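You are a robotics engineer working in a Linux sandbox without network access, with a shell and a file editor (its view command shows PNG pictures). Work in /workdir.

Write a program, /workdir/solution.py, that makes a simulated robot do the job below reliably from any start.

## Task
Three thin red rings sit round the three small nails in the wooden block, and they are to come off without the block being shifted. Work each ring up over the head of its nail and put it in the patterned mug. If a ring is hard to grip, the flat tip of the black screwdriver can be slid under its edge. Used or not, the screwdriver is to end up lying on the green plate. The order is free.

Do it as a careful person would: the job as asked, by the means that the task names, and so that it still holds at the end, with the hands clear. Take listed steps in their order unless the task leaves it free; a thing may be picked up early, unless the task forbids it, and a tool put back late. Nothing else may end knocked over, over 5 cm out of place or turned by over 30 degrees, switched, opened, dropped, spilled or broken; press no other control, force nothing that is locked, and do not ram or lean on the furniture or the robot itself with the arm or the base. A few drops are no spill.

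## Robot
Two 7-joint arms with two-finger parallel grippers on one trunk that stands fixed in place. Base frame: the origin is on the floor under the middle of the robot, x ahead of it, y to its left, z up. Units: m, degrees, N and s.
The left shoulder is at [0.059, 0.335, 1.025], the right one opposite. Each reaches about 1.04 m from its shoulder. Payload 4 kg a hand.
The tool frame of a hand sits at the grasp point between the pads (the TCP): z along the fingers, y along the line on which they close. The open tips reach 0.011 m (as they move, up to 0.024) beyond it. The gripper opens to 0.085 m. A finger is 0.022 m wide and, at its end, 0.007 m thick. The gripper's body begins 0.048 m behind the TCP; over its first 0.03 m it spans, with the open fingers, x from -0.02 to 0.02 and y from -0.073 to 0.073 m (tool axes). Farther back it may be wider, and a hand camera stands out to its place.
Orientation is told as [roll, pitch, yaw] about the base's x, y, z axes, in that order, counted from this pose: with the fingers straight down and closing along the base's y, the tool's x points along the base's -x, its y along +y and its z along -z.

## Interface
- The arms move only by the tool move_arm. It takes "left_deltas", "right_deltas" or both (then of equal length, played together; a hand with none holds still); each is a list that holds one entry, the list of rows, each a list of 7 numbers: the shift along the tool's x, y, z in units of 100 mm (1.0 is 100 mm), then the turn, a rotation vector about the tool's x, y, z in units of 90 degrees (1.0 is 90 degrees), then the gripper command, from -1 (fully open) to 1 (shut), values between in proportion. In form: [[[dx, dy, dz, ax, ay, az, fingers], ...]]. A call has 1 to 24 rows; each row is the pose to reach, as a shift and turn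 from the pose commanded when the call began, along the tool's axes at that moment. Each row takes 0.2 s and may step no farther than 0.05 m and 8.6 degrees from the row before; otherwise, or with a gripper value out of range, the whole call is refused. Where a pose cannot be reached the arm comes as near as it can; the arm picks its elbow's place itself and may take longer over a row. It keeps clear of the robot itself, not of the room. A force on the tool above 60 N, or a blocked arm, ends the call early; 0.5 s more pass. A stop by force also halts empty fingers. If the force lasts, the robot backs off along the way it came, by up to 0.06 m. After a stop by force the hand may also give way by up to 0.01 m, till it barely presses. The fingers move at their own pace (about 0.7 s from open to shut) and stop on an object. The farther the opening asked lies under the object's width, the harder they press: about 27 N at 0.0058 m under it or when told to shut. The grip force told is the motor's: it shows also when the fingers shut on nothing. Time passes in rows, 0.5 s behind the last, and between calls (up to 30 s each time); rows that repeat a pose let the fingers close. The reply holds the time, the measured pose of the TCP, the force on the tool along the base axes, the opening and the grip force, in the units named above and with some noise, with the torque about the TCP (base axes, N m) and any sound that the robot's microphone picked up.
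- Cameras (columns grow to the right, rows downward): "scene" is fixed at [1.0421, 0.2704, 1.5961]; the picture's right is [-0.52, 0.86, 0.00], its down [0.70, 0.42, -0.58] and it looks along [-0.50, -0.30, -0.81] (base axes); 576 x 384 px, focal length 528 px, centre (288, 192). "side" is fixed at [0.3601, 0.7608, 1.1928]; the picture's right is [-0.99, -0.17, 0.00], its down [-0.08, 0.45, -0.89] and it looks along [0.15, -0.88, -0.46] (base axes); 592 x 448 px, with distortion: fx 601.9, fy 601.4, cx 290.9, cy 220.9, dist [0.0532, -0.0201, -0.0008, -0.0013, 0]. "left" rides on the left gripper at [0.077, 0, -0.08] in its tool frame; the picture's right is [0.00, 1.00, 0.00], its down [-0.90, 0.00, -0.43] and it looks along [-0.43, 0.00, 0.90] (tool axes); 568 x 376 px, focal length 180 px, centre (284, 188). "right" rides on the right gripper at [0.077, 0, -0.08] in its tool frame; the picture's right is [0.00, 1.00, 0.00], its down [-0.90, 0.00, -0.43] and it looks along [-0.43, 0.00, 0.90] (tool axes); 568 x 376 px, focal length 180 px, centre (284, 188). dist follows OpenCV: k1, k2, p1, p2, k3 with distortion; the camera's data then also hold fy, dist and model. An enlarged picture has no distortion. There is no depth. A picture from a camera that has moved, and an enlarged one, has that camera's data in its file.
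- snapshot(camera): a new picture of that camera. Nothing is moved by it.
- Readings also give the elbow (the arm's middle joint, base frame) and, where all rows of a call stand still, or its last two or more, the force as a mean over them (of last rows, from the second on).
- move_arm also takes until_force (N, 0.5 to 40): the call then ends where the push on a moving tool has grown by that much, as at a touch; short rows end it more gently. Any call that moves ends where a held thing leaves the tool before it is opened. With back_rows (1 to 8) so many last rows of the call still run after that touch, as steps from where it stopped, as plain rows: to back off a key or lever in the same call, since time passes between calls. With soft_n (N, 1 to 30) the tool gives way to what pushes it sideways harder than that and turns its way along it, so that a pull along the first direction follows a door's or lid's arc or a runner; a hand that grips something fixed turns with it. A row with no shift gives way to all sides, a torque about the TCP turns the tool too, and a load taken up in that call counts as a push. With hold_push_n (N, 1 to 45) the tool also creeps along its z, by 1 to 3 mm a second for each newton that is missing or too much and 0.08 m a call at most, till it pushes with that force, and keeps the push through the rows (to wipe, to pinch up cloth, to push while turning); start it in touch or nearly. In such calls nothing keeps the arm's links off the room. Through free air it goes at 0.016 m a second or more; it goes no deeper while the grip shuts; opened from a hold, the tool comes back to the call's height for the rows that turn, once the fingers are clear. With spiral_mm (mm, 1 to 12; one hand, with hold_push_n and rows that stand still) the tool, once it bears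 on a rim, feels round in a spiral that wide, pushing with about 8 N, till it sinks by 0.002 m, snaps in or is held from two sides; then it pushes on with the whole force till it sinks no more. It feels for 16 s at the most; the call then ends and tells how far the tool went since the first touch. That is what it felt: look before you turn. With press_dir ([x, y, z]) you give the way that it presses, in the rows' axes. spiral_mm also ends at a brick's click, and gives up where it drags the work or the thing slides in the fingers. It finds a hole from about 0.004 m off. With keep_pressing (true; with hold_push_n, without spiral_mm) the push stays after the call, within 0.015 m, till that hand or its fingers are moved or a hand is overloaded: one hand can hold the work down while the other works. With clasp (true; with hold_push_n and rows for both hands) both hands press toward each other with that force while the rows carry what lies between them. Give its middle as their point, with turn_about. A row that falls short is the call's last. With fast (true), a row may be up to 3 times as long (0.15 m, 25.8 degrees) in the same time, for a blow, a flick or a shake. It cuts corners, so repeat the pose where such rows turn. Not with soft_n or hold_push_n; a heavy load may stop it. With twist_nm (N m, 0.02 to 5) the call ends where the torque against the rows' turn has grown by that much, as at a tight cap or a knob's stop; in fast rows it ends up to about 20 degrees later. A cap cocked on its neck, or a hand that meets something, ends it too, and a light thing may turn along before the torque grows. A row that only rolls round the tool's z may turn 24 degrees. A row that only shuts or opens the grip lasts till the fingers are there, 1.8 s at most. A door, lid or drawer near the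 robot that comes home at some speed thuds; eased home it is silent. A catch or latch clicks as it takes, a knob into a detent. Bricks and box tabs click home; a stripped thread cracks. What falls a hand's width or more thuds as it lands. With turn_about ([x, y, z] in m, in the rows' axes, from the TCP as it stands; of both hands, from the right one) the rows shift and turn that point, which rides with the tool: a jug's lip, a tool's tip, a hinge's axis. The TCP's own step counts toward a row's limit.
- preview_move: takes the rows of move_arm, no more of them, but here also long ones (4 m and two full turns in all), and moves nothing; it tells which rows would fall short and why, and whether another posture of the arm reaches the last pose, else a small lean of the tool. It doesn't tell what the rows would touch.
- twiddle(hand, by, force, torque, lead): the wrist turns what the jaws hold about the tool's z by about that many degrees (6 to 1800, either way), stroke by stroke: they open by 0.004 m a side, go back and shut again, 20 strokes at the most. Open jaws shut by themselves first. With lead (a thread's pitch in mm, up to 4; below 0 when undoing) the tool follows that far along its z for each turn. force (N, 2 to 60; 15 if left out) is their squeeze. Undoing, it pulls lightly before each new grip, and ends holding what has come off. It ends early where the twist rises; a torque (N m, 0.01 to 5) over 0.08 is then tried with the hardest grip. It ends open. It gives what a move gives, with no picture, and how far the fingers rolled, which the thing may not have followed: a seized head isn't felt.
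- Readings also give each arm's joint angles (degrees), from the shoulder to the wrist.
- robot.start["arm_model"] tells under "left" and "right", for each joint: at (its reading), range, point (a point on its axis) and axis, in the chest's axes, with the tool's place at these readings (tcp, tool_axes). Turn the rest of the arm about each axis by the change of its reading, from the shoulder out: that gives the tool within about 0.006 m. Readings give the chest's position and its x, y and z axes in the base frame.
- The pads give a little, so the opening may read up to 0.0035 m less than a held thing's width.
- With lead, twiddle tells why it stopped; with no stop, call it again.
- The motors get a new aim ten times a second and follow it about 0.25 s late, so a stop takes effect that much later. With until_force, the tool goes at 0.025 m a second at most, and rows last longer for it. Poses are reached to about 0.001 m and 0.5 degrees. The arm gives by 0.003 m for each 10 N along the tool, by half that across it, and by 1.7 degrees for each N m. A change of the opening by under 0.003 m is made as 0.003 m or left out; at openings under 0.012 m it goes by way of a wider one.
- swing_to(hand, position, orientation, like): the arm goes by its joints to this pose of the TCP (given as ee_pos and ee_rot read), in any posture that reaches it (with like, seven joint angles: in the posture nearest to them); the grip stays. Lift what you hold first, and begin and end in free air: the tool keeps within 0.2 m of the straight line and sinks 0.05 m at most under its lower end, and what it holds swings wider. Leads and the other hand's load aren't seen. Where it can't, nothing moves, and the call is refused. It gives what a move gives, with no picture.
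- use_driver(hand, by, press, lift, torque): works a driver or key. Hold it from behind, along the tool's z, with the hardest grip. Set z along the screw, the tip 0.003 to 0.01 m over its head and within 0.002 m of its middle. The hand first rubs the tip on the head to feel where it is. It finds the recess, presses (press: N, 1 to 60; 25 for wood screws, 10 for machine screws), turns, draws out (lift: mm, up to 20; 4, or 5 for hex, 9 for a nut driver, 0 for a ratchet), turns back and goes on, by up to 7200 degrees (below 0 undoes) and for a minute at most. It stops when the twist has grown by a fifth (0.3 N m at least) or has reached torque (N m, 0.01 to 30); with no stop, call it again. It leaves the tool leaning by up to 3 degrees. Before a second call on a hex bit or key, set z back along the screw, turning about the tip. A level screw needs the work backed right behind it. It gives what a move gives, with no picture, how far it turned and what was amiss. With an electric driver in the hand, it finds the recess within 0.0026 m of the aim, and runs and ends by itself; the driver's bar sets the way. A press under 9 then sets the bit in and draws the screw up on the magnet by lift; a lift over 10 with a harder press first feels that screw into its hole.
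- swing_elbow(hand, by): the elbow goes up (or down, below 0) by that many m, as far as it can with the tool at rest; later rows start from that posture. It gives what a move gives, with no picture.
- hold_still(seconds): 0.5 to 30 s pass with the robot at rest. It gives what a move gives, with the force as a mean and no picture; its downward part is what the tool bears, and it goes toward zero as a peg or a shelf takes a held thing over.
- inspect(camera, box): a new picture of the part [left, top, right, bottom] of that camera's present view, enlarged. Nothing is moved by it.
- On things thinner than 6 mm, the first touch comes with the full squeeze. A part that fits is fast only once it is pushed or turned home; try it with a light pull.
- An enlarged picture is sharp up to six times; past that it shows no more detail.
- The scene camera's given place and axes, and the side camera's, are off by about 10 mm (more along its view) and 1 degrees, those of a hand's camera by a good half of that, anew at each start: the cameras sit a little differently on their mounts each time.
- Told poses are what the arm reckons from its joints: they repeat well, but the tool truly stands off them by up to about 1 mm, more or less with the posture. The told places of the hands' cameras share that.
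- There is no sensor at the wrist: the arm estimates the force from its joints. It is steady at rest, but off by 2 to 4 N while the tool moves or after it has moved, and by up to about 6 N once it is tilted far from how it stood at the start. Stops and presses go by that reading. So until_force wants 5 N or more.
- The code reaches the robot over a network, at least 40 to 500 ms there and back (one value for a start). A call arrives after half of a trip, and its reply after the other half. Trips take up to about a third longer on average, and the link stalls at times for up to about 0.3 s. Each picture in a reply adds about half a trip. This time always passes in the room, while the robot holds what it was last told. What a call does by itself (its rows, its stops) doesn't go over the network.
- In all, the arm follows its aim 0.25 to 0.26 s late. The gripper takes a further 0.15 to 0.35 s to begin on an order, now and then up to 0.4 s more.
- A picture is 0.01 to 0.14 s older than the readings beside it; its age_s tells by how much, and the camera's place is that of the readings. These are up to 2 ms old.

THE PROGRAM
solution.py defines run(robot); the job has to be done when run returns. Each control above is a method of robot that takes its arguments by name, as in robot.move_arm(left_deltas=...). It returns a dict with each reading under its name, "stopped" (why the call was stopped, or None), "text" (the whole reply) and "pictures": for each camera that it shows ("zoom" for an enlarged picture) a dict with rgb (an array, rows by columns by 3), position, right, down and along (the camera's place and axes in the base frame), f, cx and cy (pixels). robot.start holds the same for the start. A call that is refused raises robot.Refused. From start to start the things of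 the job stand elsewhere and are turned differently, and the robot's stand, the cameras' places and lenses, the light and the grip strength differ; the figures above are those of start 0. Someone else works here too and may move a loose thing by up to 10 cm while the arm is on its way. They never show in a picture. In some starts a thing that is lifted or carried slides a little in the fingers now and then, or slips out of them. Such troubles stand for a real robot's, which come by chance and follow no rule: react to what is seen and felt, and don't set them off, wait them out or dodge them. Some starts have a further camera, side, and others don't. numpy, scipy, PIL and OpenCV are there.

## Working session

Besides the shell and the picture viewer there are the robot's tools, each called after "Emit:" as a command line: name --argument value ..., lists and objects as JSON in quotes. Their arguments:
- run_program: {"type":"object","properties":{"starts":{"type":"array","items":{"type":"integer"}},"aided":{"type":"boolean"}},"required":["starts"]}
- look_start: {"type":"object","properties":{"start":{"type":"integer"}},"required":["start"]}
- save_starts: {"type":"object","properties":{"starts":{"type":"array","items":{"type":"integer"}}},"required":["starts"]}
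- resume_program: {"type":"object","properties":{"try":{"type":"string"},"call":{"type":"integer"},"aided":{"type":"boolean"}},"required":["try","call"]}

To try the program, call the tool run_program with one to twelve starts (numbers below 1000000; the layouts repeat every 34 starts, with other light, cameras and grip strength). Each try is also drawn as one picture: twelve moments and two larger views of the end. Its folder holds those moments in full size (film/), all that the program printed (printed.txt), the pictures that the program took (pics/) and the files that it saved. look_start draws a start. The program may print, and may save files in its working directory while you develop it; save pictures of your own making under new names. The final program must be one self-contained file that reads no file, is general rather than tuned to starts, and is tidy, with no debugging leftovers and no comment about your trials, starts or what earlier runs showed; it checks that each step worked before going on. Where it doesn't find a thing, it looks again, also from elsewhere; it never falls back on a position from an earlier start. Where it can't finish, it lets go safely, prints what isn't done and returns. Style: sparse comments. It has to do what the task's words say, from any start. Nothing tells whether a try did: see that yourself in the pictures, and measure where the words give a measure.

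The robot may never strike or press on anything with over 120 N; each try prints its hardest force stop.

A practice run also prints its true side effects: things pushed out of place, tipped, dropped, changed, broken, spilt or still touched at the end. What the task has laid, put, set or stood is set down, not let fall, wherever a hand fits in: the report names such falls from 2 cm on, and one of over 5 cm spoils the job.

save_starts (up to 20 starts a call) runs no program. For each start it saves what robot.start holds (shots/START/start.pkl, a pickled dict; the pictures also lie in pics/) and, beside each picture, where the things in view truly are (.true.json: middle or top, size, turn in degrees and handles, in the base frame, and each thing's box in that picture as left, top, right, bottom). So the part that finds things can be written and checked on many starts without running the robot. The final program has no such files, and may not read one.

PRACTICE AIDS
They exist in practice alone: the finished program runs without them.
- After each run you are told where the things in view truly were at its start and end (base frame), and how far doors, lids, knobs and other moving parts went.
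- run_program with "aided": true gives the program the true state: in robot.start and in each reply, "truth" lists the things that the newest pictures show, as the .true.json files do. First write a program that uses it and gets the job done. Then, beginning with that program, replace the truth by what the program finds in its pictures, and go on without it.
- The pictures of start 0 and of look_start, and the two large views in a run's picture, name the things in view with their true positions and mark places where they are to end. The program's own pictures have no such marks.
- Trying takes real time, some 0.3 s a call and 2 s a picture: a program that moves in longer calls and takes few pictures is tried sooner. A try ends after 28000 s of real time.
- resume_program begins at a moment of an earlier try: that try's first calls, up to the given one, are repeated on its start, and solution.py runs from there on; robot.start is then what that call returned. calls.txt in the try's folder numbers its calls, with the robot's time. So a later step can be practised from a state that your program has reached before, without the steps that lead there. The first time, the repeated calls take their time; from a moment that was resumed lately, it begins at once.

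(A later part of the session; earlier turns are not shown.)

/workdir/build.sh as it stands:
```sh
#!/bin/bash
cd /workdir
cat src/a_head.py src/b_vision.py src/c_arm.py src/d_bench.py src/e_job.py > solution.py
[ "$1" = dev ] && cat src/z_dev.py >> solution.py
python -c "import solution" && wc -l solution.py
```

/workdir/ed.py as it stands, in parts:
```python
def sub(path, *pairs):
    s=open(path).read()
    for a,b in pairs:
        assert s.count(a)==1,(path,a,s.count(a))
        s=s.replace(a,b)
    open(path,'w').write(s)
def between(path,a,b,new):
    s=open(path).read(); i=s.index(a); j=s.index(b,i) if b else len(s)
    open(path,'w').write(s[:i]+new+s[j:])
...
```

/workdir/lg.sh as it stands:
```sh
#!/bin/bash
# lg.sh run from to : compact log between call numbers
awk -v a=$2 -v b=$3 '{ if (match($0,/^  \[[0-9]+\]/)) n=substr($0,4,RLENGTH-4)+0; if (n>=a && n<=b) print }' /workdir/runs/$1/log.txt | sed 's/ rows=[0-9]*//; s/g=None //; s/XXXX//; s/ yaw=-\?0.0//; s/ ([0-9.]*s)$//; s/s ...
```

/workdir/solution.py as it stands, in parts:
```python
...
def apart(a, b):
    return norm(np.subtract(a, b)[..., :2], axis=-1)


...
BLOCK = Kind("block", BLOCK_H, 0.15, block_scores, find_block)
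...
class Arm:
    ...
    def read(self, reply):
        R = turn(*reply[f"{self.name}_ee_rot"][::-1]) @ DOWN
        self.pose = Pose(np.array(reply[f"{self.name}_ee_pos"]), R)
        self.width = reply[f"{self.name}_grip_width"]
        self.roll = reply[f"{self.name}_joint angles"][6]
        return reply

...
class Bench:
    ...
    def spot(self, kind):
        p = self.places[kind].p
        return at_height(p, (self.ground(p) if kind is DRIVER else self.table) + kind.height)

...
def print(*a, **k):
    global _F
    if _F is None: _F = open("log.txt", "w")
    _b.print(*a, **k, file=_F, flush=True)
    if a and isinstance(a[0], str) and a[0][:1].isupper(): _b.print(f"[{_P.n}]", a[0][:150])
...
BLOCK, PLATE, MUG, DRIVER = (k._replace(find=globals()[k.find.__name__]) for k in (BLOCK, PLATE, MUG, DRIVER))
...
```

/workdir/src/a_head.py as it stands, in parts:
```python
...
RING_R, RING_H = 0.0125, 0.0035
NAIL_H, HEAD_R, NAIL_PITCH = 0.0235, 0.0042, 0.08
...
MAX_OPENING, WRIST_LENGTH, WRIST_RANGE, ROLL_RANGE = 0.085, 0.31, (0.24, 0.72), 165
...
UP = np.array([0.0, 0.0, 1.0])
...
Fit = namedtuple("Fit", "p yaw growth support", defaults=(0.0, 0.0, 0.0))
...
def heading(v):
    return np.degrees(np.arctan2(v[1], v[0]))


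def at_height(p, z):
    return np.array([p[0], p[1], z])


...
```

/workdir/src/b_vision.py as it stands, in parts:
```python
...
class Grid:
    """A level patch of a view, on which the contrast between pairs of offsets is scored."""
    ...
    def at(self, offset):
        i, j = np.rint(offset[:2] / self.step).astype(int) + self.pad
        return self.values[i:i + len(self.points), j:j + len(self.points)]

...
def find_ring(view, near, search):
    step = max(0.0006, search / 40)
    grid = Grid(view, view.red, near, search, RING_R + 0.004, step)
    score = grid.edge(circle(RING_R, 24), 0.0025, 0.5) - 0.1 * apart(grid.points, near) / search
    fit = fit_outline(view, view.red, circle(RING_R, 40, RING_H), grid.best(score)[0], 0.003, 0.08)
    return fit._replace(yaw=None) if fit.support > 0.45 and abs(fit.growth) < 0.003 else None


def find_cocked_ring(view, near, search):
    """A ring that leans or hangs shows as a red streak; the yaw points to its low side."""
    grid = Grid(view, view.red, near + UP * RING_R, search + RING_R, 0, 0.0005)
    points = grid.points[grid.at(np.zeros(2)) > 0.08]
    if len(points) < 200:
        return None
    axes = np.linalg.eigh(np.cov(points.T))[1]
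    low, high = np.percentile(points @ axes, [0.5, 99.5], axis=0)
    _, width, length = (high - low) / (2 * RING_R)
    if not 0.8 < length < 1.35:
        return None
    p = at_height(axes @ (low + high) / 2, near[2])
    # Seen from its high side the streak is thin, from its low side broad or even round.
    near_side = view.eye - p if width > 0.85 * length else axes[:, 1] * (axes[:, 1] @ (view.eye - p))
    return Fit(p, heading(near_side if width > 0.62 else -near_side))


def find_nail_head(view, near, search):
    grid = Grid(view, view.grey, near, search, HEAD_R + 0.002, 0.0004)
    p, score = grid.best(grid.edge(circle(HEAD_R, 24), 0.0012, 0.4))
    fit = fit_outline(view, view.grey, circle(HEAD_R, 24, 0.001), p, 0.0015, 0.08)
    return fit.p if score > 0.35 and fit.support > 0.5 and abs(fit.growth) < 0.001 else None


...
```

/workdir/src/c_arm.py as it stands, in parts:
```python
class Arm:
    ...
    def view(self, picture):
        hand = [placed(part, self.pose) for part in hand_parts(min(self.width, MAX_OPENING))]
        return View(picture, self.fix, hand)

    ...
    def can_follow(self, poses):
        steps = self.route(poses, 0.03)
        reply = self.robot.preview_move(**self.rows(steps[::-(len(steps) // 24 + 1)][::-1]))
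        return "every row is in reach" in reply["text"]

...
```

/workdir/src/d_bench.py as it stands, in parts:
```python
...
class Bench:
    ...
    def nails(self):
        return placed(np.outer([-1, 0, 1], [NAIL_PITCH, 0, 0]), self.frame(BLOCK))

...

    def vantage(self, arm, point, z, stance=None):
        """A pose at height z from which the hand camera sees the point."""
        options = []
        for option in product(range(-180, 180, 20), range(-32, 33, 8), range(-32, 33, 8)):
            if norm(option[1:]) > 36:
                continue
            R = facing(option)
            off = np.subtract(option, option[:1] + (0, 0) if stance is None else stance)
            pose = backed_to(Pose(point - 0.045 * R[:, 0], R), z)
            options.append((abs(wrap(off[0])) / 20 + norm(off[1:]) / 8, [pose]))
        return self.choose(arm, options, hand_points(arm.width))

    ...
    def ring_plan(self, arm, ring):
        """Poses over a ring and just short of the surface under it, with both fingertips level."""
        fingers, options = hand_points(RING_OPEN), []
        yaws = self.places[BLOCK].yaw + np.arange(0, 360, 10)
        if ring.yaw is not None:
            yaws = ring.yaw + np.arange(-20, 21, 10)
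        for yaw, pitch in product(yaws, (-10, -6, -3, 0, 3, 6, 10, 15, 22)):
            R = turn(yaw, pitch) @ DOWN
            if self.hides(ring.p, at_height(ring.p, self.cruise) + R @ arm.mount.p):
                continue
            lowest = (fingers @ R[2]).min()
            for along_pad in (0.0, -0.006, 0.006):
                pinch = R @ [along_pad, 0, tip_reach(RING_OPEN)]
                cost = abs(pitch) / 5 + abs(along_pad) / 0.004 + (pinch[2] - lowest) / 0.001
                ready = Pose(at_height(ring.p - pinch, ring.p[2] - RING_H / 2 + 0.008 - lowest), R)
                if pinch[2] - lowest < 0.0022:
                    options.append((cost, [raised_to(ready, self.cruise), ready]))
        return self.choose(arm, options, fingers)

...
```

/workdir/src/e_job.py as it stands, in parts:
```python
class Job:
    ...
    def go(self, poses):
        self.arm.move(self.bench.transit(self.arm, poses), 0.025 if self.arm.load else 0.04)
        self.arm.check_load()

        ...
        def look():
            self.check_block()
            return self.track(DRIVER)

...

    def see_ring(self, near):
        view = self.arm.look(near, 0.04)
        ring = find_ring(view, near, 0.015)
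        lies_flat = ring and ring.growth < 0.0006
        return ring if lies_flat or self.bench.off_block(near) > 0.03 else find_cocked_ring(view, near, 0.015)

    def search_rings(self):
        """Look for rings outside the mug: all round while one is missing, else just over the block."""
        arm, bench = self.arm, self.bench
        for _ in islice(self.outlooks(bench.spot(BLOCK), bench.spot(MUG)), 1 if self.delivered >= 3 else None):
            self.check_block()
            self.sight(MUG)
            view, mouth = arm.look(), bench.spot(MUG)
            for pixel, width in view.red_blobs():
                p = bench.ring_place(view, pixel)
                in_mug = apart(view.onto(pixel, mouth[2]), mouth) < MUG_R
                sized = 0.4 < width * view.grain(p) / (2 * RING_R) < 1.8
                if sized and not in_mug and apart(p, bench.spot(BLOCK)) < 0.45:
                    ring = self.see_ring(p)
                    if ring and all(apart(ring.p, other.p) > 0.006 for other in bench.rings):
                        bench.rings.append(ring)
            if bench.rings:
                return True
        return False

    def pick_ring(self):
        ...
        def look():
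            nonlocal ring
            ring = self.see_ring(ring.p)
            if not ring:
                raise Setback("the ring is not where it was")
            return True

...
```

```bash
cd /workdir && python - <<'E'
from ed import *
between(C,"    def rows(self, poses):","    def can_follow(self, poses):",'''    def rows(self, poses):
        p, R = self.pose
        rows, last = [], np.zeros(3)
        for pose in poses:
            spin = Rotation.from_matrix(R.T @ pose.R).as_rotvec(degrees=True)
            # Past a half turn, the rotation vector has to keep its direction.
            last = spin * (1 - 360 / norm(spin)) if norm(spin - last) > 180 else spin
            rows.append([*(pose.p - p) @ R * 10, *last / 90, 1 - 2 * self.opening / MAX_OPENING])
        return {f"{self.name}_deltas": [np.array(rows).tolist()]}

''')
E
cat ed.py; sed -n 68,90p src/c_arm.py; ./build.sh dev; sed -n 195,205p runs/029_start94/calls.txt | cut -c1-120
```

```text
def sub(path, *pairs):
    s=open(path).read()
    for a,b in pairs:
        assert s.count(a)==1,(path,a,s.count(a))
        s=s.replace(a,b)
    open(path,'w').write(s)
def between(path,a,b,new):
    s=open(path).read(); i=s.index(a); j=s.index(b,i) if b else len(s)
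    open(path,'w').write(s[:i]+new+s[j:])
A,B,C,D,J,Z=['src/'+n+'.py' for n in 'a_head b_vision c_arm d_bench e_job z_dev'.split()]
        change = stance_of(b.R) - start
        swing = wrap(heading(self.wrist(b)) - heading(self.wrist(a)))
        change[0] = self.roll_sign * (self.roll_at(b) - self.roll_at(a)) + swing
        n = int(max(norm(b.p - a.p) / step, norm(change) / 7)) + 1
        return [Pose(a.p + t * (b.p - a.p), facing(start + t * change)) for t in np.linspace(0, 1, n + 1)[1:]]

    def route(self, poses, step):
        """Small steps through the poses; a long leg bows outward rather than pass close to the shoulder."""
        steps = []
        for a, b in zip([self.pose] + poses, poses):
            leg = self.leg(a, b, step)
            via = min(leg, key=lambda pose: norm(self.wrist(pose)))
            if apart(a.p, b.p) > 0.15 and norm(self.wrist(via)) < WRIST_RANGE[0]:
                outward = at_height(self.wrist(via), 0.0)
                via = shifted(via, outward * ((WRIST_RANGE[0] + 0.04) / norm(outward) - 1))
                leg = self.leg(a, via, step) + self.leg(via, b, step)
            steps += leg
        return steps

    def rows(self, poses):
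        p, R = self.pose
        rows, last = [], np.zeros(3)
        for pose in poses:
1325 solution.py
195 291.9 s inspect
196 292.5 s inspect
197 293.2 s inspect
198 293.8 s snapshot
199 294.4 s inspect
200 296.4 s move_arm
201 296.9 s preview_move
202 297.2 s preview_move
203 297.6 s preview_move
204 298.0 s preview_move
205 298.4 s preview_move
```

```bash
cd /workdir && ./build.sh dev && cat exp/cock.txt >> solution.py && python -c "import solution"
```

```text
1325 solution.py
```

Emit:
run_program --starts '[94,97]' --aided true

```text
start 94: the program ran to its end; ended at 510 s after 335 calls; force stops 0; side effects: none; picture: runs/030_start94/film.png
truly, at the start (base frame, m): hose washer middle [0.445, 0.134, 0.749], turned -135.0 degrees; mug middle [0.477, 0.343, 0.698], turned 23.0 degrees; hose washer middle [0.502, 0.078, 0.749], turned -135.0 degrees; hose washer middle [0.559, 0.021, 0.749], turned -90.0 degrees; flat screwdriver middle [0.398, 0.042, 0.673], turned -38.0 degrees; plate middle [0.737, -0.168, 0.669], turned 55.0 degrees; first nail middle [0.445, 0.134, 0.761], slid to 0.0 (shut 0.0, open 0.022); second nail middle [0.502, 0.078, 0.761], slid to 0.0 (shut 0.0, open 0.022); third nail middle [0.559, 0.021, 0.761], slid to 0.0 (shut 0.0, open 0.022); kettle lid middle [0.763, 0.416, 0.873], turned to -0.0 degrees (shut 0.0, open 82.0); blocking with nails middle [0.502, 0.078, 0.702], turned -135.0 degrees; kettle switch middle [0.653, 0.41, 0.696], turned to 0.0 degrees (shut 0.0, open 14.0); kettle middle [0.751, 0.391, 0.772], turned -115.0 degrees
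truly, at the end (base frame, m): hose washer middle [0.45, 0.329, 0.666], turned -98.0 degrees; mug middle [0.477, 0.343, 0.698], turned 23.0 degrees; hose washer middle [0.455, 0.344, 0.668], turned -26.0 degrees; hose washer middle [0.466, 0.341, 0.671], turned 136.0 degrees; flat screwdriver middle [0.738, -0.174, 0.688], turned -45.0 degrees; plate middle [0.737, -0.169, 0.669], turned 56.0 degrees; first nail middle [0.447, 0.131, 0.761], slid to -0.0 (shut 0.0, open 0.022); second nail middle [0.503, 0.074, 0.761], slid to -0.0 (shut 0.0, open 0.022); kettle lid middle [0.763, 0.416, 0.873], turned to -0.0 degrees (shut 0.0, open 82.0); kettle switch middle [0.653, 0.41, 0.696], turned to 0.0 degrees (shut 0.0, open 14.0); blocking with nails middle [0.503, 0.074, 0.702], turned -136.0 degrees
truly, parts that move: first nail slides from 0 (shut) to 22 (open) mm: 0 at the start, 0 to 0 on the way, -0 at the end; second nail slides from 0 (shut) to 22 (open) mm: 0 at the start, 0 to 0 on the way, -0 at the end; third nail slides from 0 (shut) to 22 (open) mm: 0 at the start, 0 to 0 on the way, 0 at the end; kettle lid turns from 0 (shut) to 82 (open) degrees: -0 at the start, -0 to -0 on the way, -0 at the end; kettle switch turns from 0 (shut) to 14 (open) degrees: 0 at the start, 0 to 0 on the way, 0 at the end; microwave time dial turns from 0 (shut) to 330 (open) degrees: -0 at the start, -0 to -0 on the way, -0 at the end; microwave start button slides from 0 (shut) to 2 (open) mm: -0 at the start, -0 to -0 on the way, -0 at the end
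[79] FAULT cock (0.0055, 0)
[83] Setback: the ring slipped out of the fingers.
[138] FAULT cock (-0.0055, 0)
[142] Setback: the ring slipped out of the fingers.
[167] Setback: the ring is not between the fingers.
[215] FAULT cock (0, 0.006)
[219] Setback: the ring slipped out of the fingers.
[242] Setback: the ring caught on the nail's head.
[263] Setback: the left arm stopped: stopped in row 1 (left hand): the held thing left the tool; the commanded pose is now the measured one.
[285] FAULT cock (0.007, 0)
[289] Setback: the ring slipped out of the fingers.

start 97: the program ran to its end; ended at 466 s after 362 calls; force stops 0; side effects: none; picture: runs/030_start97/film.png
truly, at the start (base frame, m): hose washer middle [0.481, 0.028, 0.749], turned -135.0 degrees; mug middle [0.538, 0.239, 0.698], turned -25.0 degrees; hose washer middle [0.537, -0.028, 0.749], turned -135.0 degrees; hose washer middle [0.594, -0.085, 0.749], turned -90.0 degrees; flat screwdriver middle [0.509, -0.155, 0.673], turned -45.0 degrees; plate middle [0.764, -0.212, 0.669], turned -135.0 degrees; first nail middle [0.481, 0.028, 0.761], slid to 0.0 (shut 0.0, open 0.022); second nail middle [0.537, -0.028, 0.761], slid to 0.0 (shut 0.0, open 0.022); third nail middle [0.594, -0.085, 0.761], slid to 0.0 (shut 0.0, open 0.022); blocking with nails middle [0.537, -0.028, 0.702], turned -135.0 degrees; kettle lid middle [0.799, 0.31, 0.873], turned to -0.0 degrees (shut 0.0, open 82.0)
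truly, at the end (base frame, m): hose washer middle [0.538, 0.251, 0.676], turned -138.0 degrees; mug middle [0.537, 0.244, 0.698], turned -24.0 degrees; hose washer middle [0.519, 0.266, 0.666], turned 149.0 degrees; hose washer middle [0.523, 0.234, 0.674], turned -112.0 degrees; flat screwdriver middle [0.776, -0.222, 0.687], turned -31.0 degrees; plate middle [0.764, -0.211, 0.669], turned -134.0 degrees; first nail middle [0.475, 0.032, 0.761], slid to 0.0 (shut 0.0, open 0.022); third nail middle [0.59, -0.08, 0.761], slid to -0.0 (shut 0.0, open 0.022); kettle lid middle [0.798, 0.31, 0.873], turned to -0.0 degrees (shut 0.0, open 82.0); second nail middle [0.533, -0.024, 0.761], slid to -0.0 (shut 0.0, open 0.022)
truly, parts that move: first nail slides from 0 (shut) to 22 (open) mm: 0 at the start, 0 to 0 on the way, 0 at the end; second nail slides from 0 (shut) to 22 (open) mm: 0 at the start, 0 to 0 on the way, -0 at the end; third nail slides from 0 (shut) to 22 (open) mm: 0 at the start, 0 to 0 on the way, -0 at the end; kettle lid turns from 0 (shut) to 82 (open) degrees: -0 at the start, -0 to -0 on the way, -0 at the end; kettle switch turns from 0 (shut) to 14 (open) degrees: 0 at the start, 0 to 0 on the way, 0 at the end; microwave time dial turns from 0 (shut) to 330 (open) degrees: -0 at the start, -0 to -0 on the way, -0 at the end; microwave start button slides from 0 (shut) to 2 (open) mm: -0 at the start, -0 to -0 on the way, -0 at the end
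[78] FAULT cock (0.0055, 0)
[82] Setback: the ring slipped out of the fingers.
[115] Setback: the ring caught on the nail's head.
[143] Setback: the ring is not between the fingers.
[173] FAULT cock (-0.0055, 0)
[177] Setback: the ring slipped out of the fingers.
[200] FAULT cock (0, 0.006)
[204] Setback: the ring slipped out of the fingers.
[226] FAULT cock (0.007, 0)
[230] Setback: the ring slipped out of the fingers.
[285] FAULT cock (-0.004, 0.004)
[289] Setback: the ring slipped out of the fingers.
```

```bash
cd /workdir && grep -n "MOVED" runs/030_start9[47]/log.txt | cut -c1-200; ./lg.sh 030_start97 83 145 150 | grep -v "vantage\|find_block\|find_mug"
```

```text
  [83] t=110.5 l p=[0.4861, 0.0262, 0.8188] r=[-0.3, 0.0, 154.9] F=[0.3, 0.6, 0.0] w=0.0281 f=0.2 j7=-5.8
  [84] t=111.3 l p=[0.4859, 0.0263, 0.8247] r=[-0.3, 0.0, 154.9] F=[0.6, -0.4, -1.2] w=0.0281 f=0.0 j7=-5.9
search_rings []
  [86] t=113.2 l p=[0.4954, -0.0119, 0.9286] r=[0.3, -0.1, 160.1] F=[-1.3, 0.0, -0.3] w=0.0281 f=0.0 j7=-13.8
  [90] find_ring s=0.015 -> None
  [90] find_cocked_ring s=0.015 -> [0.4828 0.0289 0.7484] yaw=162.0 gr=0.0 sup=0.00 ERR [-1.2  1.9]
  [91] find_ring s=0.015 -> [ 0.5377 -0.0268  0.7484] gr=-0.2 sup=1.00 ERR [0.7 1.2]
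  [92] find_ring s=0.015 -> [ 0.5944 -0.0832  0.7484] gr=-0.2 sup=1.00 ERR [0.4 0.8]
pick_ring []
  [93] t=117.0 l p=[0.4955, -0.0119, 0.9282] r=[0.3, -0.2, 160.1] F=[-1.1, -0.5, 0.5] w=0.036 f=0.0 j7=-13.7
  ring_plan: [0.4828 0.0289 0.7778] stance [162.   0.   0.]
  [95] t=118.5 l p=[0.4834, 0.0289, 0.8241] r=[0.1, 0.3, 162.0] F=[-0.3, -0.6, 0.8] w=0.036 f=0.0 j7=-11.8
  [96] find_ring s=0.015 -> None
  [96] find_cocked_ring s=0.015 -> [0.4821 0.0288 0.7484] yaw=-22.6 gr=0.0 sup=0.00 ERR [-1.9  1.8]
  ring_plan: [0.4821 0.0288 0.7778] stance [-3.  0.  0.]
  [98] t=124.4 l p=[0.4815, 0.0292, 0.8251] r=[0.4, -0.1, 4.2] F=[-1.8, -0.2, -0.1] w=0.036 f=0.0 j7=116.2
  [99] t=125.3 l p=[0.4832, 0.0284, 0.8243] r=[0.0, 0.0, -2.6] F=[-1.0, -0.2, 0.3] w=0.036 f=0.0 j7=122.3
  [100] find_ring s=0.015 -> None
  [100] find_cocked_ring s=0.015 -> [0.4866 0.0273 0.7484] yaw=149.6 gr=0.0 sup=0.00 ERR [2.6 0.3]
  ring_plan: [0.4866 0.0273 0.7778] stance [130.   0.   0.]
  [102] t=130.3 l p=[0.4857, 0.0275, 0.8248] r=[0.2, -0.1, 129.7] F=[-0.8, 0.7, -0.2] w=0.036 f=0.0 j7=14.4
  [103] find_ring s=0.015 -> None
  [103] find_cocked_ring s=0.015 -> [0.4827 0.0299 0.7484] yaw=167.0 gr=0.0 sup=0.00 ERR [-1.3  2.9]
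  ring_plan: [0.4827 0.0299 0.7778] stance [147.   0.   0.]
  [105] t=132.2 l p=[0.4829, 0.03, 0.8241] r=[0.0, 0.2, 147.1] F=[0.1, 1.9, -1.1] w=0.036 f=0.1 j7=0.2
  ring_plan: [0.4827 0.0299 0.7778] stance [147.   0.   0.]
  [107] t=133.3 l p=[0.483, 0.0299, 0.8129] r=[0.0, 0.2, 146.9] F=[0.2, 0.0, 1.3] w=0.036 f=0.1 j7=0.3
  [108] t=135.6 l g=8 p=[0.4825, 0.0294, 0.7781] r=[0.3, -0.2, 146.9] F=[-0.7, 0.0, 0.7] w=0.036 f=0.0 j7=0.6
  [109] t=139.3 l g=5 p=[0.4829, 0.0298, 0.7697] r=[0.0, -0.1, 146.9] F=[0.8, -0.6, 2.4] w=0.036 f=0.0 j7=0.4 STOP  15 : touch
  [110] t=140.2 l p=[0.483, 0.03, 0.7705] r=[0.0, -0.1, 146.9] F=[1.4, -0.7, 0.5] w=0.036 f=0.1 j7=0.4
  [111] t=142.3 l p=[0.4832, 0.0299, 0.7707] r=[0.0, -0.1, 146.9] F=[1.3, -0.6, 0.6] w=0.024 f=11.3 j7=0.4
  [112] t=144.2 l p=[0.4787, 0.0313, 0.7773] r=[-0.1, 0.0, 147.0] F=[2.7, -1.2, -2.7] w=0.024 f=12.3 j7=0.1
  [113] t=145.8 l g=6 p=[0.4766, 0.0311, 0.7816] r=[0.0, -0.4, 146.9] F=[0.2, 1.1, 0.6] w=0.024 f=11.7 j7=0.0 STOP  4 : touch
  [114] t=147.3 l g=8 p=[0.478, 0.0312, 0.7709] r=[-0.3, 0.1, 146.9] F=[-0.5, 1.3, 1.0] w=0.024 f=11.8 j7=-0.1
  [115] t=148.9 l p=[0.4777, 0.0312, 0.7696] r=[-0.2, 0.1, 146.9] F=[-0.4, 1.7, -1.0] w=0.0364 f=0.0 j7=0.0
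Setback: the ring caught on the nail's head.
recover []
  [116] t=150.2 l p=[0.4778, 0.0313, 0.7696] r=[-0.2, 0.1, 146.9] F=[-0.4, 1.6, -1.1] w=0.0364 f=0.2 j7=0.0
  [117] t=151.5 l p=[0.4775, 0.0316, 0.8253] r=[-0.2, 0.1, 146.9] F=[-0.5, 0.0, -1.0] w=0.0364 f=0.0 j7=-0.4
search_rings []
  [119] t=153.3 l p=[0.5037, 0.0014, 0.9278] r=[0.1, 0.1, 140.0] F=[-0.4, -1.5, -0.4] w=0.0364 f=0.1 j7=4.3
  [123] find_ring s=0.015 -> None
  [123] find_cocked_ring s=0.015 -> [0.4833 0.0318 0.7484] yaw=157.6 gr=0.0 sup=0.00 ERR [0.3 0.8]
  [124] find_ring s=0.015 -> [ 0.5311 -0.0241  0.7484] gr=-0.2 sup=1.00 ERR [0.1 0.9]
  [125] find_ring s=0.015 -> [ 0.5882 -0.0797  0.7484] gr=-0.2 sup=1.00 ERR [0.2 1.3]
pick_ring []
  [126] t=156.6 l p=[0.5035, 0.0016, 0.9276] r=[0.1, 0.1, 140.1] F=[-0.1, -1.3, -0.2] w=0.0364 f=0.0 j7=4.2
  ring_plan: [0.4833 0.0318 0.7778] stance [178.   0.   0.]
  [128] t=158.9 l p=[0.4826, 0.0316, 0.8248] r=[0.1, 0.0, 177.9] F=[-0.9, -0.5, -0.5] w=0.0364 f=0.0 j7=-25.9
  [129] find_ring s=0.015 -> None
  [129] find_cocked_ring s=0.015 -> [0.4837 0.0323 0.7484] yaw=143.6 gr=0.0 sup=0.00 ERR [0.7 1.3]
  ring_plan: [0.4837 0.0323 0.7778] stance [124.   0.   0.]
  [131] t=161.9 l p=[0.4847, 0.0325, 0.825] r=[-0.1, -0.1, 123.4] F=[-1.1, 0.1, -1.1] w=0.0364 f=0.0 j7=17.9
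  [132] find_ring s=0.015 -> None
  [132] find_cocked_ring s=0.015 -> [0.4829 0.032  0.7484] yaw=160.7 gr=0.0 sup=0.00 ERR [-0.1  1. ]
  ring_plan: [0.4829 0.032  0.7778] stance [-179.    0.    0.]
  [134] t=165.1 l p=[0.4827, 0.0322, 0.8248] r=[0.0, -0.1, -179.3] F=[-0.5, -0.3, 0.0] w=0.0364 f=0.0 j7=-27.7
  [135] find_ring s=0.015 -> None
  [135] find_cocked_ring s=0.015 -> [0.4835 0.0322 0.7484] yaw=142.8 gr=0.0 sup=0.00 ERR [0.5 1.2]
  ring_plan: [0.4835 0.0322 0.7778] stance [123.   0.   0.]
  [137] t=168.4 l p=[0.4829, 0.0319, 0.8238] r=[-0.3, 0.0, 123.0] F=[-0.6, -0.2, -0.6] w=0.0364 f=0.1 j7=18.2
  ring_plan: [0.4835 0.0322 0.7778] stance [123.   0.   0.]
  [139] t=169.8 l p=[0.4837, 0.033, 0.813] r=[0.4, 0.1, 122.7] F=[-0.5, 1.1, -0.2] w=0.0364 f=0.0 j7=19.2
  [140] t=172.1 l g=8 p=[0.4835, 0.0319, 0.778] r=[-0.1, -0.1, 122.7] F=[-0.2, -1.0, -0.4] w=0.0364 f=0.0 j7=18.4
  [141] t=174.9 l g=5 p=[0.4835, 0.0317, 0.7698] r=[-0.1, 0.0, 122.7] F=[-0.1, 0.7, 1.2] w=0.0364 f=0.0 j7=18.3 STOP  10 : touch
  [142] t=175.8 l p=[0.4837, 0.0317, 0.7708] r=[-0.1, 0.0, 122.7] F=[-0.5, 0.2, 1.0] w=0.0364 f=0.0 j7=18.3
  [143] t=177.5 l p=[0.4833, 0.0313, 0.7709] r=[-0.1, 0.0, 122.7] F=[-2.6, -0.4, 0.3] w=0.0208 f=0.9 j7=18.3
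Setback: the ring is not between the fingers.
recover []
  [144] t=179.2 l p=[0.4838, 0.0321, 0.7708] r=[-0.1, -0.1, 122.7] F=[-0.9, 0.1, 0.8] w=0.0288 f=0.1 j7=18.4
  [145] t=180.4 l p=[0.4832, 0.0321, 0.8253] r=[-0.1, 0.0, 122.7] F=[-1.2, -0.2, -0.8] w=0.0288 f=0.0 j7=18.6
search_rings []
```

```bash
cd /workdir && python - <<'E'
from ed import *
between(B,"def find_cocked_ring(","def find_nail_head(",'''def find_cocked_ring(view, near, search):
    """From above, a ring that hangs or leans on the nail at `near` is a red streak; the yaw points off the nail."""
    grid = Grid(view, view.red, near + UP * (NAIL_H - 0.007), search + RING_R, 0, 0.0005)
    points = grid.points[grid.at(np.zeros(2)) > 0.08]
    if len(points) < 200:
        return None
    axes = np.linalg.eigh(np.cov(points.T))[1]
    low, high = np.percentile(points @ axes, [0.5, 99.5], axis=0)
    _, width, length = (high - low) / (2 * RING_R)
    if not 0.8 < length < 1.35:
        return None
    p = at_height(axes @ (low + high) / 2, near[2] + RING_H / 2)
    return Fit(p, heading(p - near if width > 0.85 * length else axes[:, 1] * (axes[:, 1] @ (p - near))))


''')
between(J,"    def see_ring(self, near):","    def search_rings(self):",'''    def see_ring(self, near):
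        arm, bench = self.arm, self.bench
        ring = find_ring(arm.look(near, 0.04), near, 0.015)
        nail = min(bench.nails(), key=lambda p: norm(p - near))
        lies_flat = ring and ring.growth < 0.0006
        if lies_flat or norm(nail - near) > 0.035:
            return ring
        self.go(bench.vantage(arm, nail, bench.cruise, lead=arm.mount.p[0]))
        return find_cocked_ring(arm.look(nail + UP * NAIL_H / 2, 0.04), nail, 0.015)

''')
sub(J,('''            nonlocal ring
            ring = self.see_ring(ring.p)
''','''            nonlocal ring
            ring = self.see_ring(ring.p) if ring.yaw is None else ring
'''))
sub(D,('''    def vantage(self, arm, point, z, stance=None):
        """A pose at height z from which the hand camera sees the point."""''','''    def vantage(self, arm, point, z, stance=None, lead=0.045):
        """A pose at height z with the point ahead of the fingers, and by `lead` toward the camera's side."""'''),
("point - 0.045 * R[:, 0]","point - lead * R[:, 0]"),
("yaws = ring.yaw + np.arange(-20, 21, 10)","yaws = ring.yaw + np.array([0, 180])"))
E
grep -n "def check_block" -A5 src/e_job.py; cat cr.py
```

```text
152:    def check_block(self):
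153-        known = self.bench.places[BLOCK]
154-        if self.sight(BLOCK) and apart(known.p, self.bench.spot(BLOCK)) < 0.008:
155-            self.bench.places[BLOCK] = known
156-
157-    def close_in(self, plan, look, slack=0.012):
from fv import *
import re
for run in sys.argv[1:]:
    print('==',run)
    T={e['n']:e for e in load(run) if e['name'] in('find_cocked_ring',) and e['out'] is not None}
    last=None
    for l in open(f'runs/{run}/log.txt'):
        m=re.match(r'  \[(\d+)\] find_cocked_ring.*-> \[',l)
        if m:
            e=T[int(m.group(1))]; t=min([t for t in e['truth'] if t['name']=='hose washer'],key=lambda t:apart(t['centre'],e['near']))
            s=f"  {e['n']} cocked {np.round(e['out'][0][:2],4)} yaw {e['out'][1]:.0f} true {t['centre']} tilt {t['tilt']}"
            print(s)
        elif l.startswith(('Setback','FAULT','drop_ring')): print(l.strip()[:70])
        if l.startswith('Setback: the left arm has no'):
            if last: break
            last=1
```

```bash
cd /workdir && python - <<'E'
from ed import *
sub(B,("    return Fit(p, heading(p - near if width > 0.85 * length else axes[:, 1] * (axes[:, 1] @ (p - near))))",
"    return Fit(p, heading(axes[:, 1] * (axes[:, 1] @ (p - near))) if width < 0.85 * length else None)"))
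sub(J,("apart(known.p, self.bench.spot(BLOCK)) < 0.008","apart(known.p, self.bench.spot(BLOCK)) < 0.0025"))
sub('cr.py',("yaw {e['out'][1]:.0f}","yaw {e['out'][1] or 999:.0f}"),("true {t['centre']} tilt","true {t['centre']} side {heading(np.subtract(t['centre'],min([u['centre'] for u in e['truth'] if 'nail' in u['name'] and 'block' not in u['name']] or [e['near']],key=lambda c:apart(c,t['centre'])))):.0f} tilt"))
E
./build.sh dev && cat exp/cock.txt >> solution.py && python -c "import solution"
```

```text
1327 solution.py
```

Emit:
run_program --starts '[97,98,99]' --aided true

```text
start 97: the program ran to its end; ended at 346 s after 269 calls; force stops 0; side effects: none; picture: runs/031_start97/film.png
truly, at the start (base frame, m): hose washer middle [0.481, 0.028, 0.749], turned -135.0 degrees; mug middle [0.538, 0.239, 0.698], turned -25.0 degrees; hose washer middle [0.537, -0.028, 0.749], turned -135.0 degrees; hose washer middle [0.594, -0.085, 0.749], turned -90.0 degrees; flat screwdriver middle [0.509, -0.155, 0.673], turned -45.0 degrees; plate middle [0.764, -0.212, 0.669], turned -135.0 degrees; first nail middle [0.481, 0.028, 0.761], slid to 0.0 (shut 0.0, open 0.022); second nail middle [0.537, -0.028, 0.761], slid to 0.0 (shut 0.0, open 0.022); third nail middle [0.594, -0.085, 0.761], slid to 0.0 (shut 0.0, open 0.022); blocking with nails middle [0.537, -0.028, 0.702], turned -135.0 degrees; kettle lid middle [0.799, 0.31, 0.873], turned to -0.0 degrees (shut 0.0, open 82.0)
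truly, at the end (base frame, m): hose washer middle [0.524, 0.25, 0.666], turned -138.0 degrees; mug middle [0.537, 0.242, 0.698], turned -30.0 degrees; hose washer middle [0.524, 0.25, 0.669], turned -156.0 degrees; hose washer middle [0.524, 0.25, 0.673], turned 160.0 degrees; flat screwdriver middle [0.778, -0.219, 0.687], turned -16.0 degrees; plate middle [0.764, -0.212, 0.669], turned -136.0 degrees; first nail middle [0.481, 0.028, 0.761], slid to -0.0 (shut 0.0, open 0.022); third nail middle [0.594, -0.085, 0.761], slid to -0.0 (shut 0.0, open 0.022); kettle lid middle [0.799, 0.31, 0.873], turned to -0.0 degrees (shut 0.0, open 82.0); second nail middle [0.537, -0.028, 0.761], slid to -0.0 (shut 0.0, open 0.022)
truly, parts that move: first nail slides from 0 (shut) to 22 (open) mm: 0 at the start, 0 to 0 on the way, -0 at the end; second nail slides from 0 (shut) to 22 (open) mm: 0 at the start, 0 to 0 on the way, -0 at the end; third nail slides from 0 (shut) to 22 (open) mm: 0 at the start, 0 to 0 on the way, -0 at the end; kettle lid turns from 0 (shut) to 82 (open) degrees: -0 at the start, -0 to -0 on the way, -0 at the end; kettle switch turns from 0 (shut) to 14 (open) degrees: 0 at the start, 0 to 0 on the way, 0 at the end; microwave time dial turns from 0 (shut) to 330 (open) degrees: -0 at the start, -0 to -0 on the way, -0 at the end
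[51] MOVED t=64.5 flat screwdriver [0.778, -0.215, 0.689] -16.0 -> [0.777, -0.219, 0.687] -16.0
[83] FAULT cock (0.0055, 0)
[87] Setback: the ring slipped out of the fingers.
[135] FAULT cock (-0.0055, 0)
[139] Setback: the ring slipped out of the fingers.
[166] FAULT cock (0, 0.006)
[170] Setback: the ring slipped out of the fingers.
[218] FAULT cock (0.007, 0)
[222] Setback: the ring slipped out of the fingers.

start 98: the program ran to its end; ended at 460 s after 291 calls; force stops 0; side effects: none; picture: runs/031_start98/film.png
truly, at the start (base frame, m): hose washer middle [0.481, 0.17, 0.749], turned -135.0 degrees; mug middle [0.68, 0.126, 0.698], turned -46.0 degrees; hose washer middle [0.537, 0.113, 0.749], turned -135.0 degrees; hose washer middle [0.594, 0.057, 0.749], turned -90.0 degrees; flat screwdriver middle [0.458, 0.017, 0.673], turned 143.0 degrees; plate middle [0.791, -0.133, 0.669], turned 136.0 degrees; first nail middle [0.481, 0.17, 0.761], slid to 0.0 (shut 0.0, open 0.022); second nail middle [0.537, 0.113, 0.761], slid to 0.0 (shut 0.0, open 0.022); blocking with nails middle [0.537, 0.113, 0.702], turned -135.0 degrees; third nail middle [0.594, 0.057, 0.761], slid to 0.0 (shut 0.0, open 0.022); kettle lid middle [0.798, 0.451, 0.873], turned to -0.0 degrees (shut 0.0, open 82.0); kettle switch middle [0.689, 0.445, 0.696], turned to 0.0 degrees (shut 0.0, open 14.0); kettle middle [0.786, 0.426, 0.772], turned -115.0 degrees; plywood board middle [0.764, 0.198, 0.649], turned -135.0 degrees; kettle base middle [0.799, 0.455, 0.669], turned -115.0 degrees
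truly, at the end (base frame, m): hose washer middle [0.669, 0.137, 0.673], turned -149.0 degrees; mug middle [0.68, 0.126, 0.698], turned -46.0 degrees; hose washer middle [0.669, 0.137, 0.669], turned -77.0 degrees; hose washer middle [0.67, 0.137, 0.666], turned 164.0 degrees; flat screwdriver middle [0.796, -0.129, 0.688], turned 73.0 degrees; plate middle [0.79, -0.132, 0.669], turned 135.0 degrees; first nail middle [0.48, 0.169, 0.761], slid to 0.0 (shut 0.0, open 0.022); second nail middle [0.537, 0.113, 0.761], slid to 0.0 (shut 0.0, open 0.022); blocking with nails middle [0.537, 0.113, 0.702], turned -135.0 degrees; third nail middle [0.594, 0.057, 0.761], slid to -0.0 (shut 0.0, open 0.022)
truly, parts that move: first nail slides from 0 (shut) to 22 (open) mm: 0 at the start, 0 to 0 on the way, 0 at the end; second nail slides from 0 (shut) to 22 (open) mm: 0 at the start, 0 to 0 on the way, 0 at the end; third nail slides from 0 (shut) to 22 (open) mm: 0 at the start, 0 to 0 on the way, -0 at the end; kettle lid turns from 0 (shut) to 82 (open) degrees: -0 at the start, -0 to -0 on the way, -0 at the end; kettle switch turns from 0 (shut) to 14 (open) degrees: 0 at the start, 0 to 0 on the way, 0 at the end
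[85] FAULT cock (0.0055, 0)
[89] Setback: the ring slipped out of the fingers.
[137] FAULT cock (-0.0055, 0)
[141] Setback: the ring slipped out of the fingers.
[164] FAULT cock (0, 0.006)
[168] Setback: the ring slipped out of the fingers.
[215] FAULT cock (0.007, 0)
[219] Setback: the ring slipped out of the fingers.
[241] FAULT cock (-0.004, 0.004)
[245] Setback: the ring slipped out of the fingers.

start 99: the program ran to its end; ended at 435 s after 304 calls; force stops 0; side effects: none; picture: runs/031_start99/film.png
truly, at the start (base frame, m): hose washer middle [0.481, 0.17, 0.749], turned -135.0 degrees; mug middle [0.633, 0.172, 0.698], turned -63.0 degrees; hose washer middle [0.537, 0.113, 0.749], turned -135.0 degrees; hose washer middle [0.594, 0.057, 0.749], turned -90.0 degrees; flat screwdriver middle [0.464, 0.027, 0.673], turned -57.0 degrees; plate middle [0.763, -0.097, 0.669], turned 159.0 degrees; first nail middle [0.481, 0.17, 0.761], slid to 0.0 (shut 0.0, open 0.022); kettle lid middle [0.798, 0.451, 0.873], turned to -0.0 degrees (shut 0.0, open 82.0); second nail middle [0.537, 0.113, 0.761], slid to 0.0 (shut 0.0, open 0.022); kettle switch middle [0.689, 0.445, 0.696], turned to 0.0 degrees (shut 0.0, open 14.0); third nail middle [0.594, 0.057, 0.761], slid to 0.0 (shut 0.0, open 0.022); blocking with nails middle [0.537, 0.113, 0.702], turned -135.0 degrees; kettle middle [0.786, 0.426, 0.772], turned -115.0 degrees; kettle base middle [0.799, 0.455, 0.669], turned -115.0 degrees; plywood board middle [0.764, 0.198, 0.649], turned -135.0 degrees
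truly, at the end (base frame, m): hose washer middle [0.638, 0.192, 0.672], turned -120.0 degrees; mug middle [0.633, 0.173, 0.698], turned -64.0 degrees; hose washer middle [0.644, 0.189, 0.672], turned -64.0 degrees; hose washer middle [0.614, 0.177, 0.666], turned 109.0 degrees; flat screwdriver middle [0.779, -0.1, 0.687], turned 1.0 degrees; plate middle [0.763, -0.097, 0.669], turned 160.0 degrees; first nail middle [0.481, 0.17, 0.761], slid to 0.0 (shut 0.0, open 0.022); second nail middle [0.537, 0.113, 0.761], slid to -0.0 (shut 0.0, open 0.022); blocking with nails middle [0.537, 0.113, 0.702], turned -135.0 degrees; third nail middle [0.594, 0.057, 0.761], slid to 0.0 (shut 0.0, open 0.022)
truly, parts that move: first nail slides from 0 (shut) to 22 (open) mm: 0 at the start, 0 to 0 on the way, 0 at the end; kettle lid turns from 0 (shut) to 82 (open) degrees: -0 at the start, -0 to -0 on the way, -0 at the end; second nail slides from 0 (shut) to 22 (open) mm: 0 at the start, 0 to 0 on the way, -0 at the end; kettle switch turns from 0 (shut) to 14 (open) degrees: 0 at the start, 0 to 0 on the way, 0 at the end; third nail slides from 0 (shut) to 22 (open) mm: 0 at the start, 0 to 0 on the way, 0 at the end
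[47] MOVED t=71.1 flat screwdriver [0.779, -0.095, 0.689] 1.0 -> [0.779, -0.1, 0.687] 1.0
[79] FAULT cock (0.0055, 0)
[83] Setback: the ring slipped out of the fingers.
[109] FAULT cock (-0.0055, 0)
[113] Setback: the ring slipped out of the fingers.
[140] FAULT cock (0, 0.006)
[144] Setback: the ring slipped out of the fingers.
[197] FAULT cock (0.007, 0)
[201] Setback: the ring slipped out of the fingers.
[223] FAULT cock (-0.004, 0.004)
[227] Setback: the ring slipped out of the fingers.
```

```bash
cd /workdir && python cr.py 031_start97 031_start98 031_start99 | grep -v "drop_ring\|FAULT\|Setback"; ./lg.sh 031_start97 100 270 150 | grep -A14 "^drop_ring" | grep "find_mug\|g=5\|mug_plan" | head -30
```

```text
== 031_start97
  151 cocked [ 0.5358 -0.0232] yaw 117 true [0.535, -0.025, 0.765] side 124 tilt 92
  155 cocked [ 0.5941 -0.0839] yaw 999 true [0.594, -0.085, 0.749] side 0 tilt 0
== 031_start98
  153 cocked [0.5354 0.1134] yaw 142 true [0.535, 0.115, 0.765] side 135 tilt 87
  230 cocked [0.484  0.1648] yaw -44 true [0.483, 0.166, 0.764] side -45 tilt 96
== 031_start99
  94 cocked [0.5382 0.1125] yaw -28 true [0.539, 0.112, 0.766] side -27 tilt 80
  98 cocked [0.5939 0.0576] yaw 999 true [0.594, 0.057, 0.749] side 0 tilt 0
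  125 cocked [0.5387 0.1127] yaw -31 true [0.539, 0.112, 0.766] side -27 tilt 82
  129 cocked [0.5938 0.0576] yaw 999 true [0.594, 0.057, 0.749] side 0 tilt 0
  156 cocked [0.5406 0.1047] yaw -28 true [0.542, 0.104, 0.76] side -61 tilt 78
  160 cocked [0.5937 0.0572] yaw 999 true [0.594, 0.057, 0.749] side 0 tilt 0
  238 cocked [0.4766 0.1693] yaw -169 true [0.478, 0.169, 0.765] side -162 tilt 89
  242 cocked [0.5991 0.0401] yaw 999 true [0.6, 0.037, 0.749] side -73 tilt 180
  mug_plan: [0.5232 0.2473 0.7763] stance [140.   0.   0.]
  [113] find_mug s=0.02 -> [0.5242 0.2473 0.7383] gr=0.0 sup=0.88 ERR [0.7 1.5]
  mug_plan: [0.5242 0.2473 0.7763] stance [140.   0.   0.]
  [116] find_mug s=0.003 -> [0.5242 0.2468 0.7383] gr=0.0 sup=0.55 ERR [0.7 1. ]
  [117] t=151.2 l g=5 p=[0.5244, 0.2481, 0.7346] r=[-0.4, 0.0, 140.0] F=[0.3, 0.4, -1.5] w=0.0248 f=11.8 j7=29.1
  [118] find_mug s=0.003 -> [0.5247 0.2468 0.7383] gr=0.0 sup=0.44 ERR [1.2 1. ]
  mug_plan: [0.5242 0.2473 0.7763] stance [140.   0.   0.]
  [196] find_mug s=0.02 -> [0.5242 0.2493 0.7383] gr=0.0 sup=0.87 ERR [1.4 2. ]
  mug_plan: [0.5242 0.2493 0.7763] stance [140.   0.   0.]
  [199] find_mug s=0.003 -> [0.5242 0.2483 0.7383] gr=0.0 sup=0.58 ERR [1.4 1. ]
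  [200] t=253.6 l g=5 p=[0.5237, 0.2495, 0.7331] r=[0.1, 0.0, 140.4] F=[-1.6, -0.7, -0.4] w=0.0244 f=12.8 j7=27.1
  [201] find_mug s=0.003 -> [0.5247 0.2488 0.7383] gr=0.0 sup=0.43 ERR [1.9 1.5]
  mug_plan: [0.5242 0.2493 0.7763] stance [140.   0.   0.]
  [246] find_mug s=0.02 -> [0.5237 0.2503 0.7383] gr=0.0 sup=0.87 ERR [0.7 1.5]
  mug_plan: [0.5237 0.2503 0.7763] stance [140.   0.   0.]
  [249] find_mug s=0.003 -> [0.5242 0.2493 0.7383] gr=0.0 sup=0.57 ERR [1.2 0.5]
  [250] t=323.8 l g=5 p=[0.5233, 0.2503, 0.7329] r=[0.3, 0.1, 140.1] F=[0.5, -0.2, -1.4] w=0.0248 f=12.2 j7=26.7
  [251] find_mug s=0.003 -> [0.5252 0.2498 0.7383] gr=0.0 sup=0.44 ERR [2.2 1. ]
```

```bash
cd /workdir && ./build.sh && (python -m pyflakes solution.py 2>&1 || true) | head; awk 'length>118' solution.py | wc -l; python - <<'E'
import ast,re,collections
src=open('solution.py').read()
t=ast.parse(src)
names=set()
for n in ast.walk(t):
    if isinstance(n,(ast.FunctionDef,ast.ClassDef)): names.add(n.name)
    if isinstance(n,(ast.Import,ast.ImportFrom)):
        for a in n.names: names.add(a.asname or a.name)
    if isinstance(n,ast.Name) and isinstance(n.ctx,ast.Store): names.add(n.id)
    if isinstance(n,ast.Attribute) and isinstance(n.ctx,ast.Store): names.add(n.attr)
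print([n for n in names if len(re.findall(r'\b'+n+r'\b',src))<2])
E
grep -n "#" solution.py; grep -n "open(\|truth\|pickle" solution.py
```

```text
1233 solution.py
python3.13: No module named pyflakes
0
[]
16:# Sizes of the things, in metres. Angles are in degrees throughout.
23:# The screwdriver's origin is the place where it is gripped; its x runs toward the tip.
124:    # Sections through a finger: z, inner y, outer y, half width.
271:        # The far half of a slab's silhouette is its top edge, the near half its foot.
434:        # Seen at a slant, a round thing covers more of the level plane.
598:            # Past a half turn, the rotation vector has to keep its direction.
912:            # The lean swings against the yaw, so that each view tilts the hand in another way.
```

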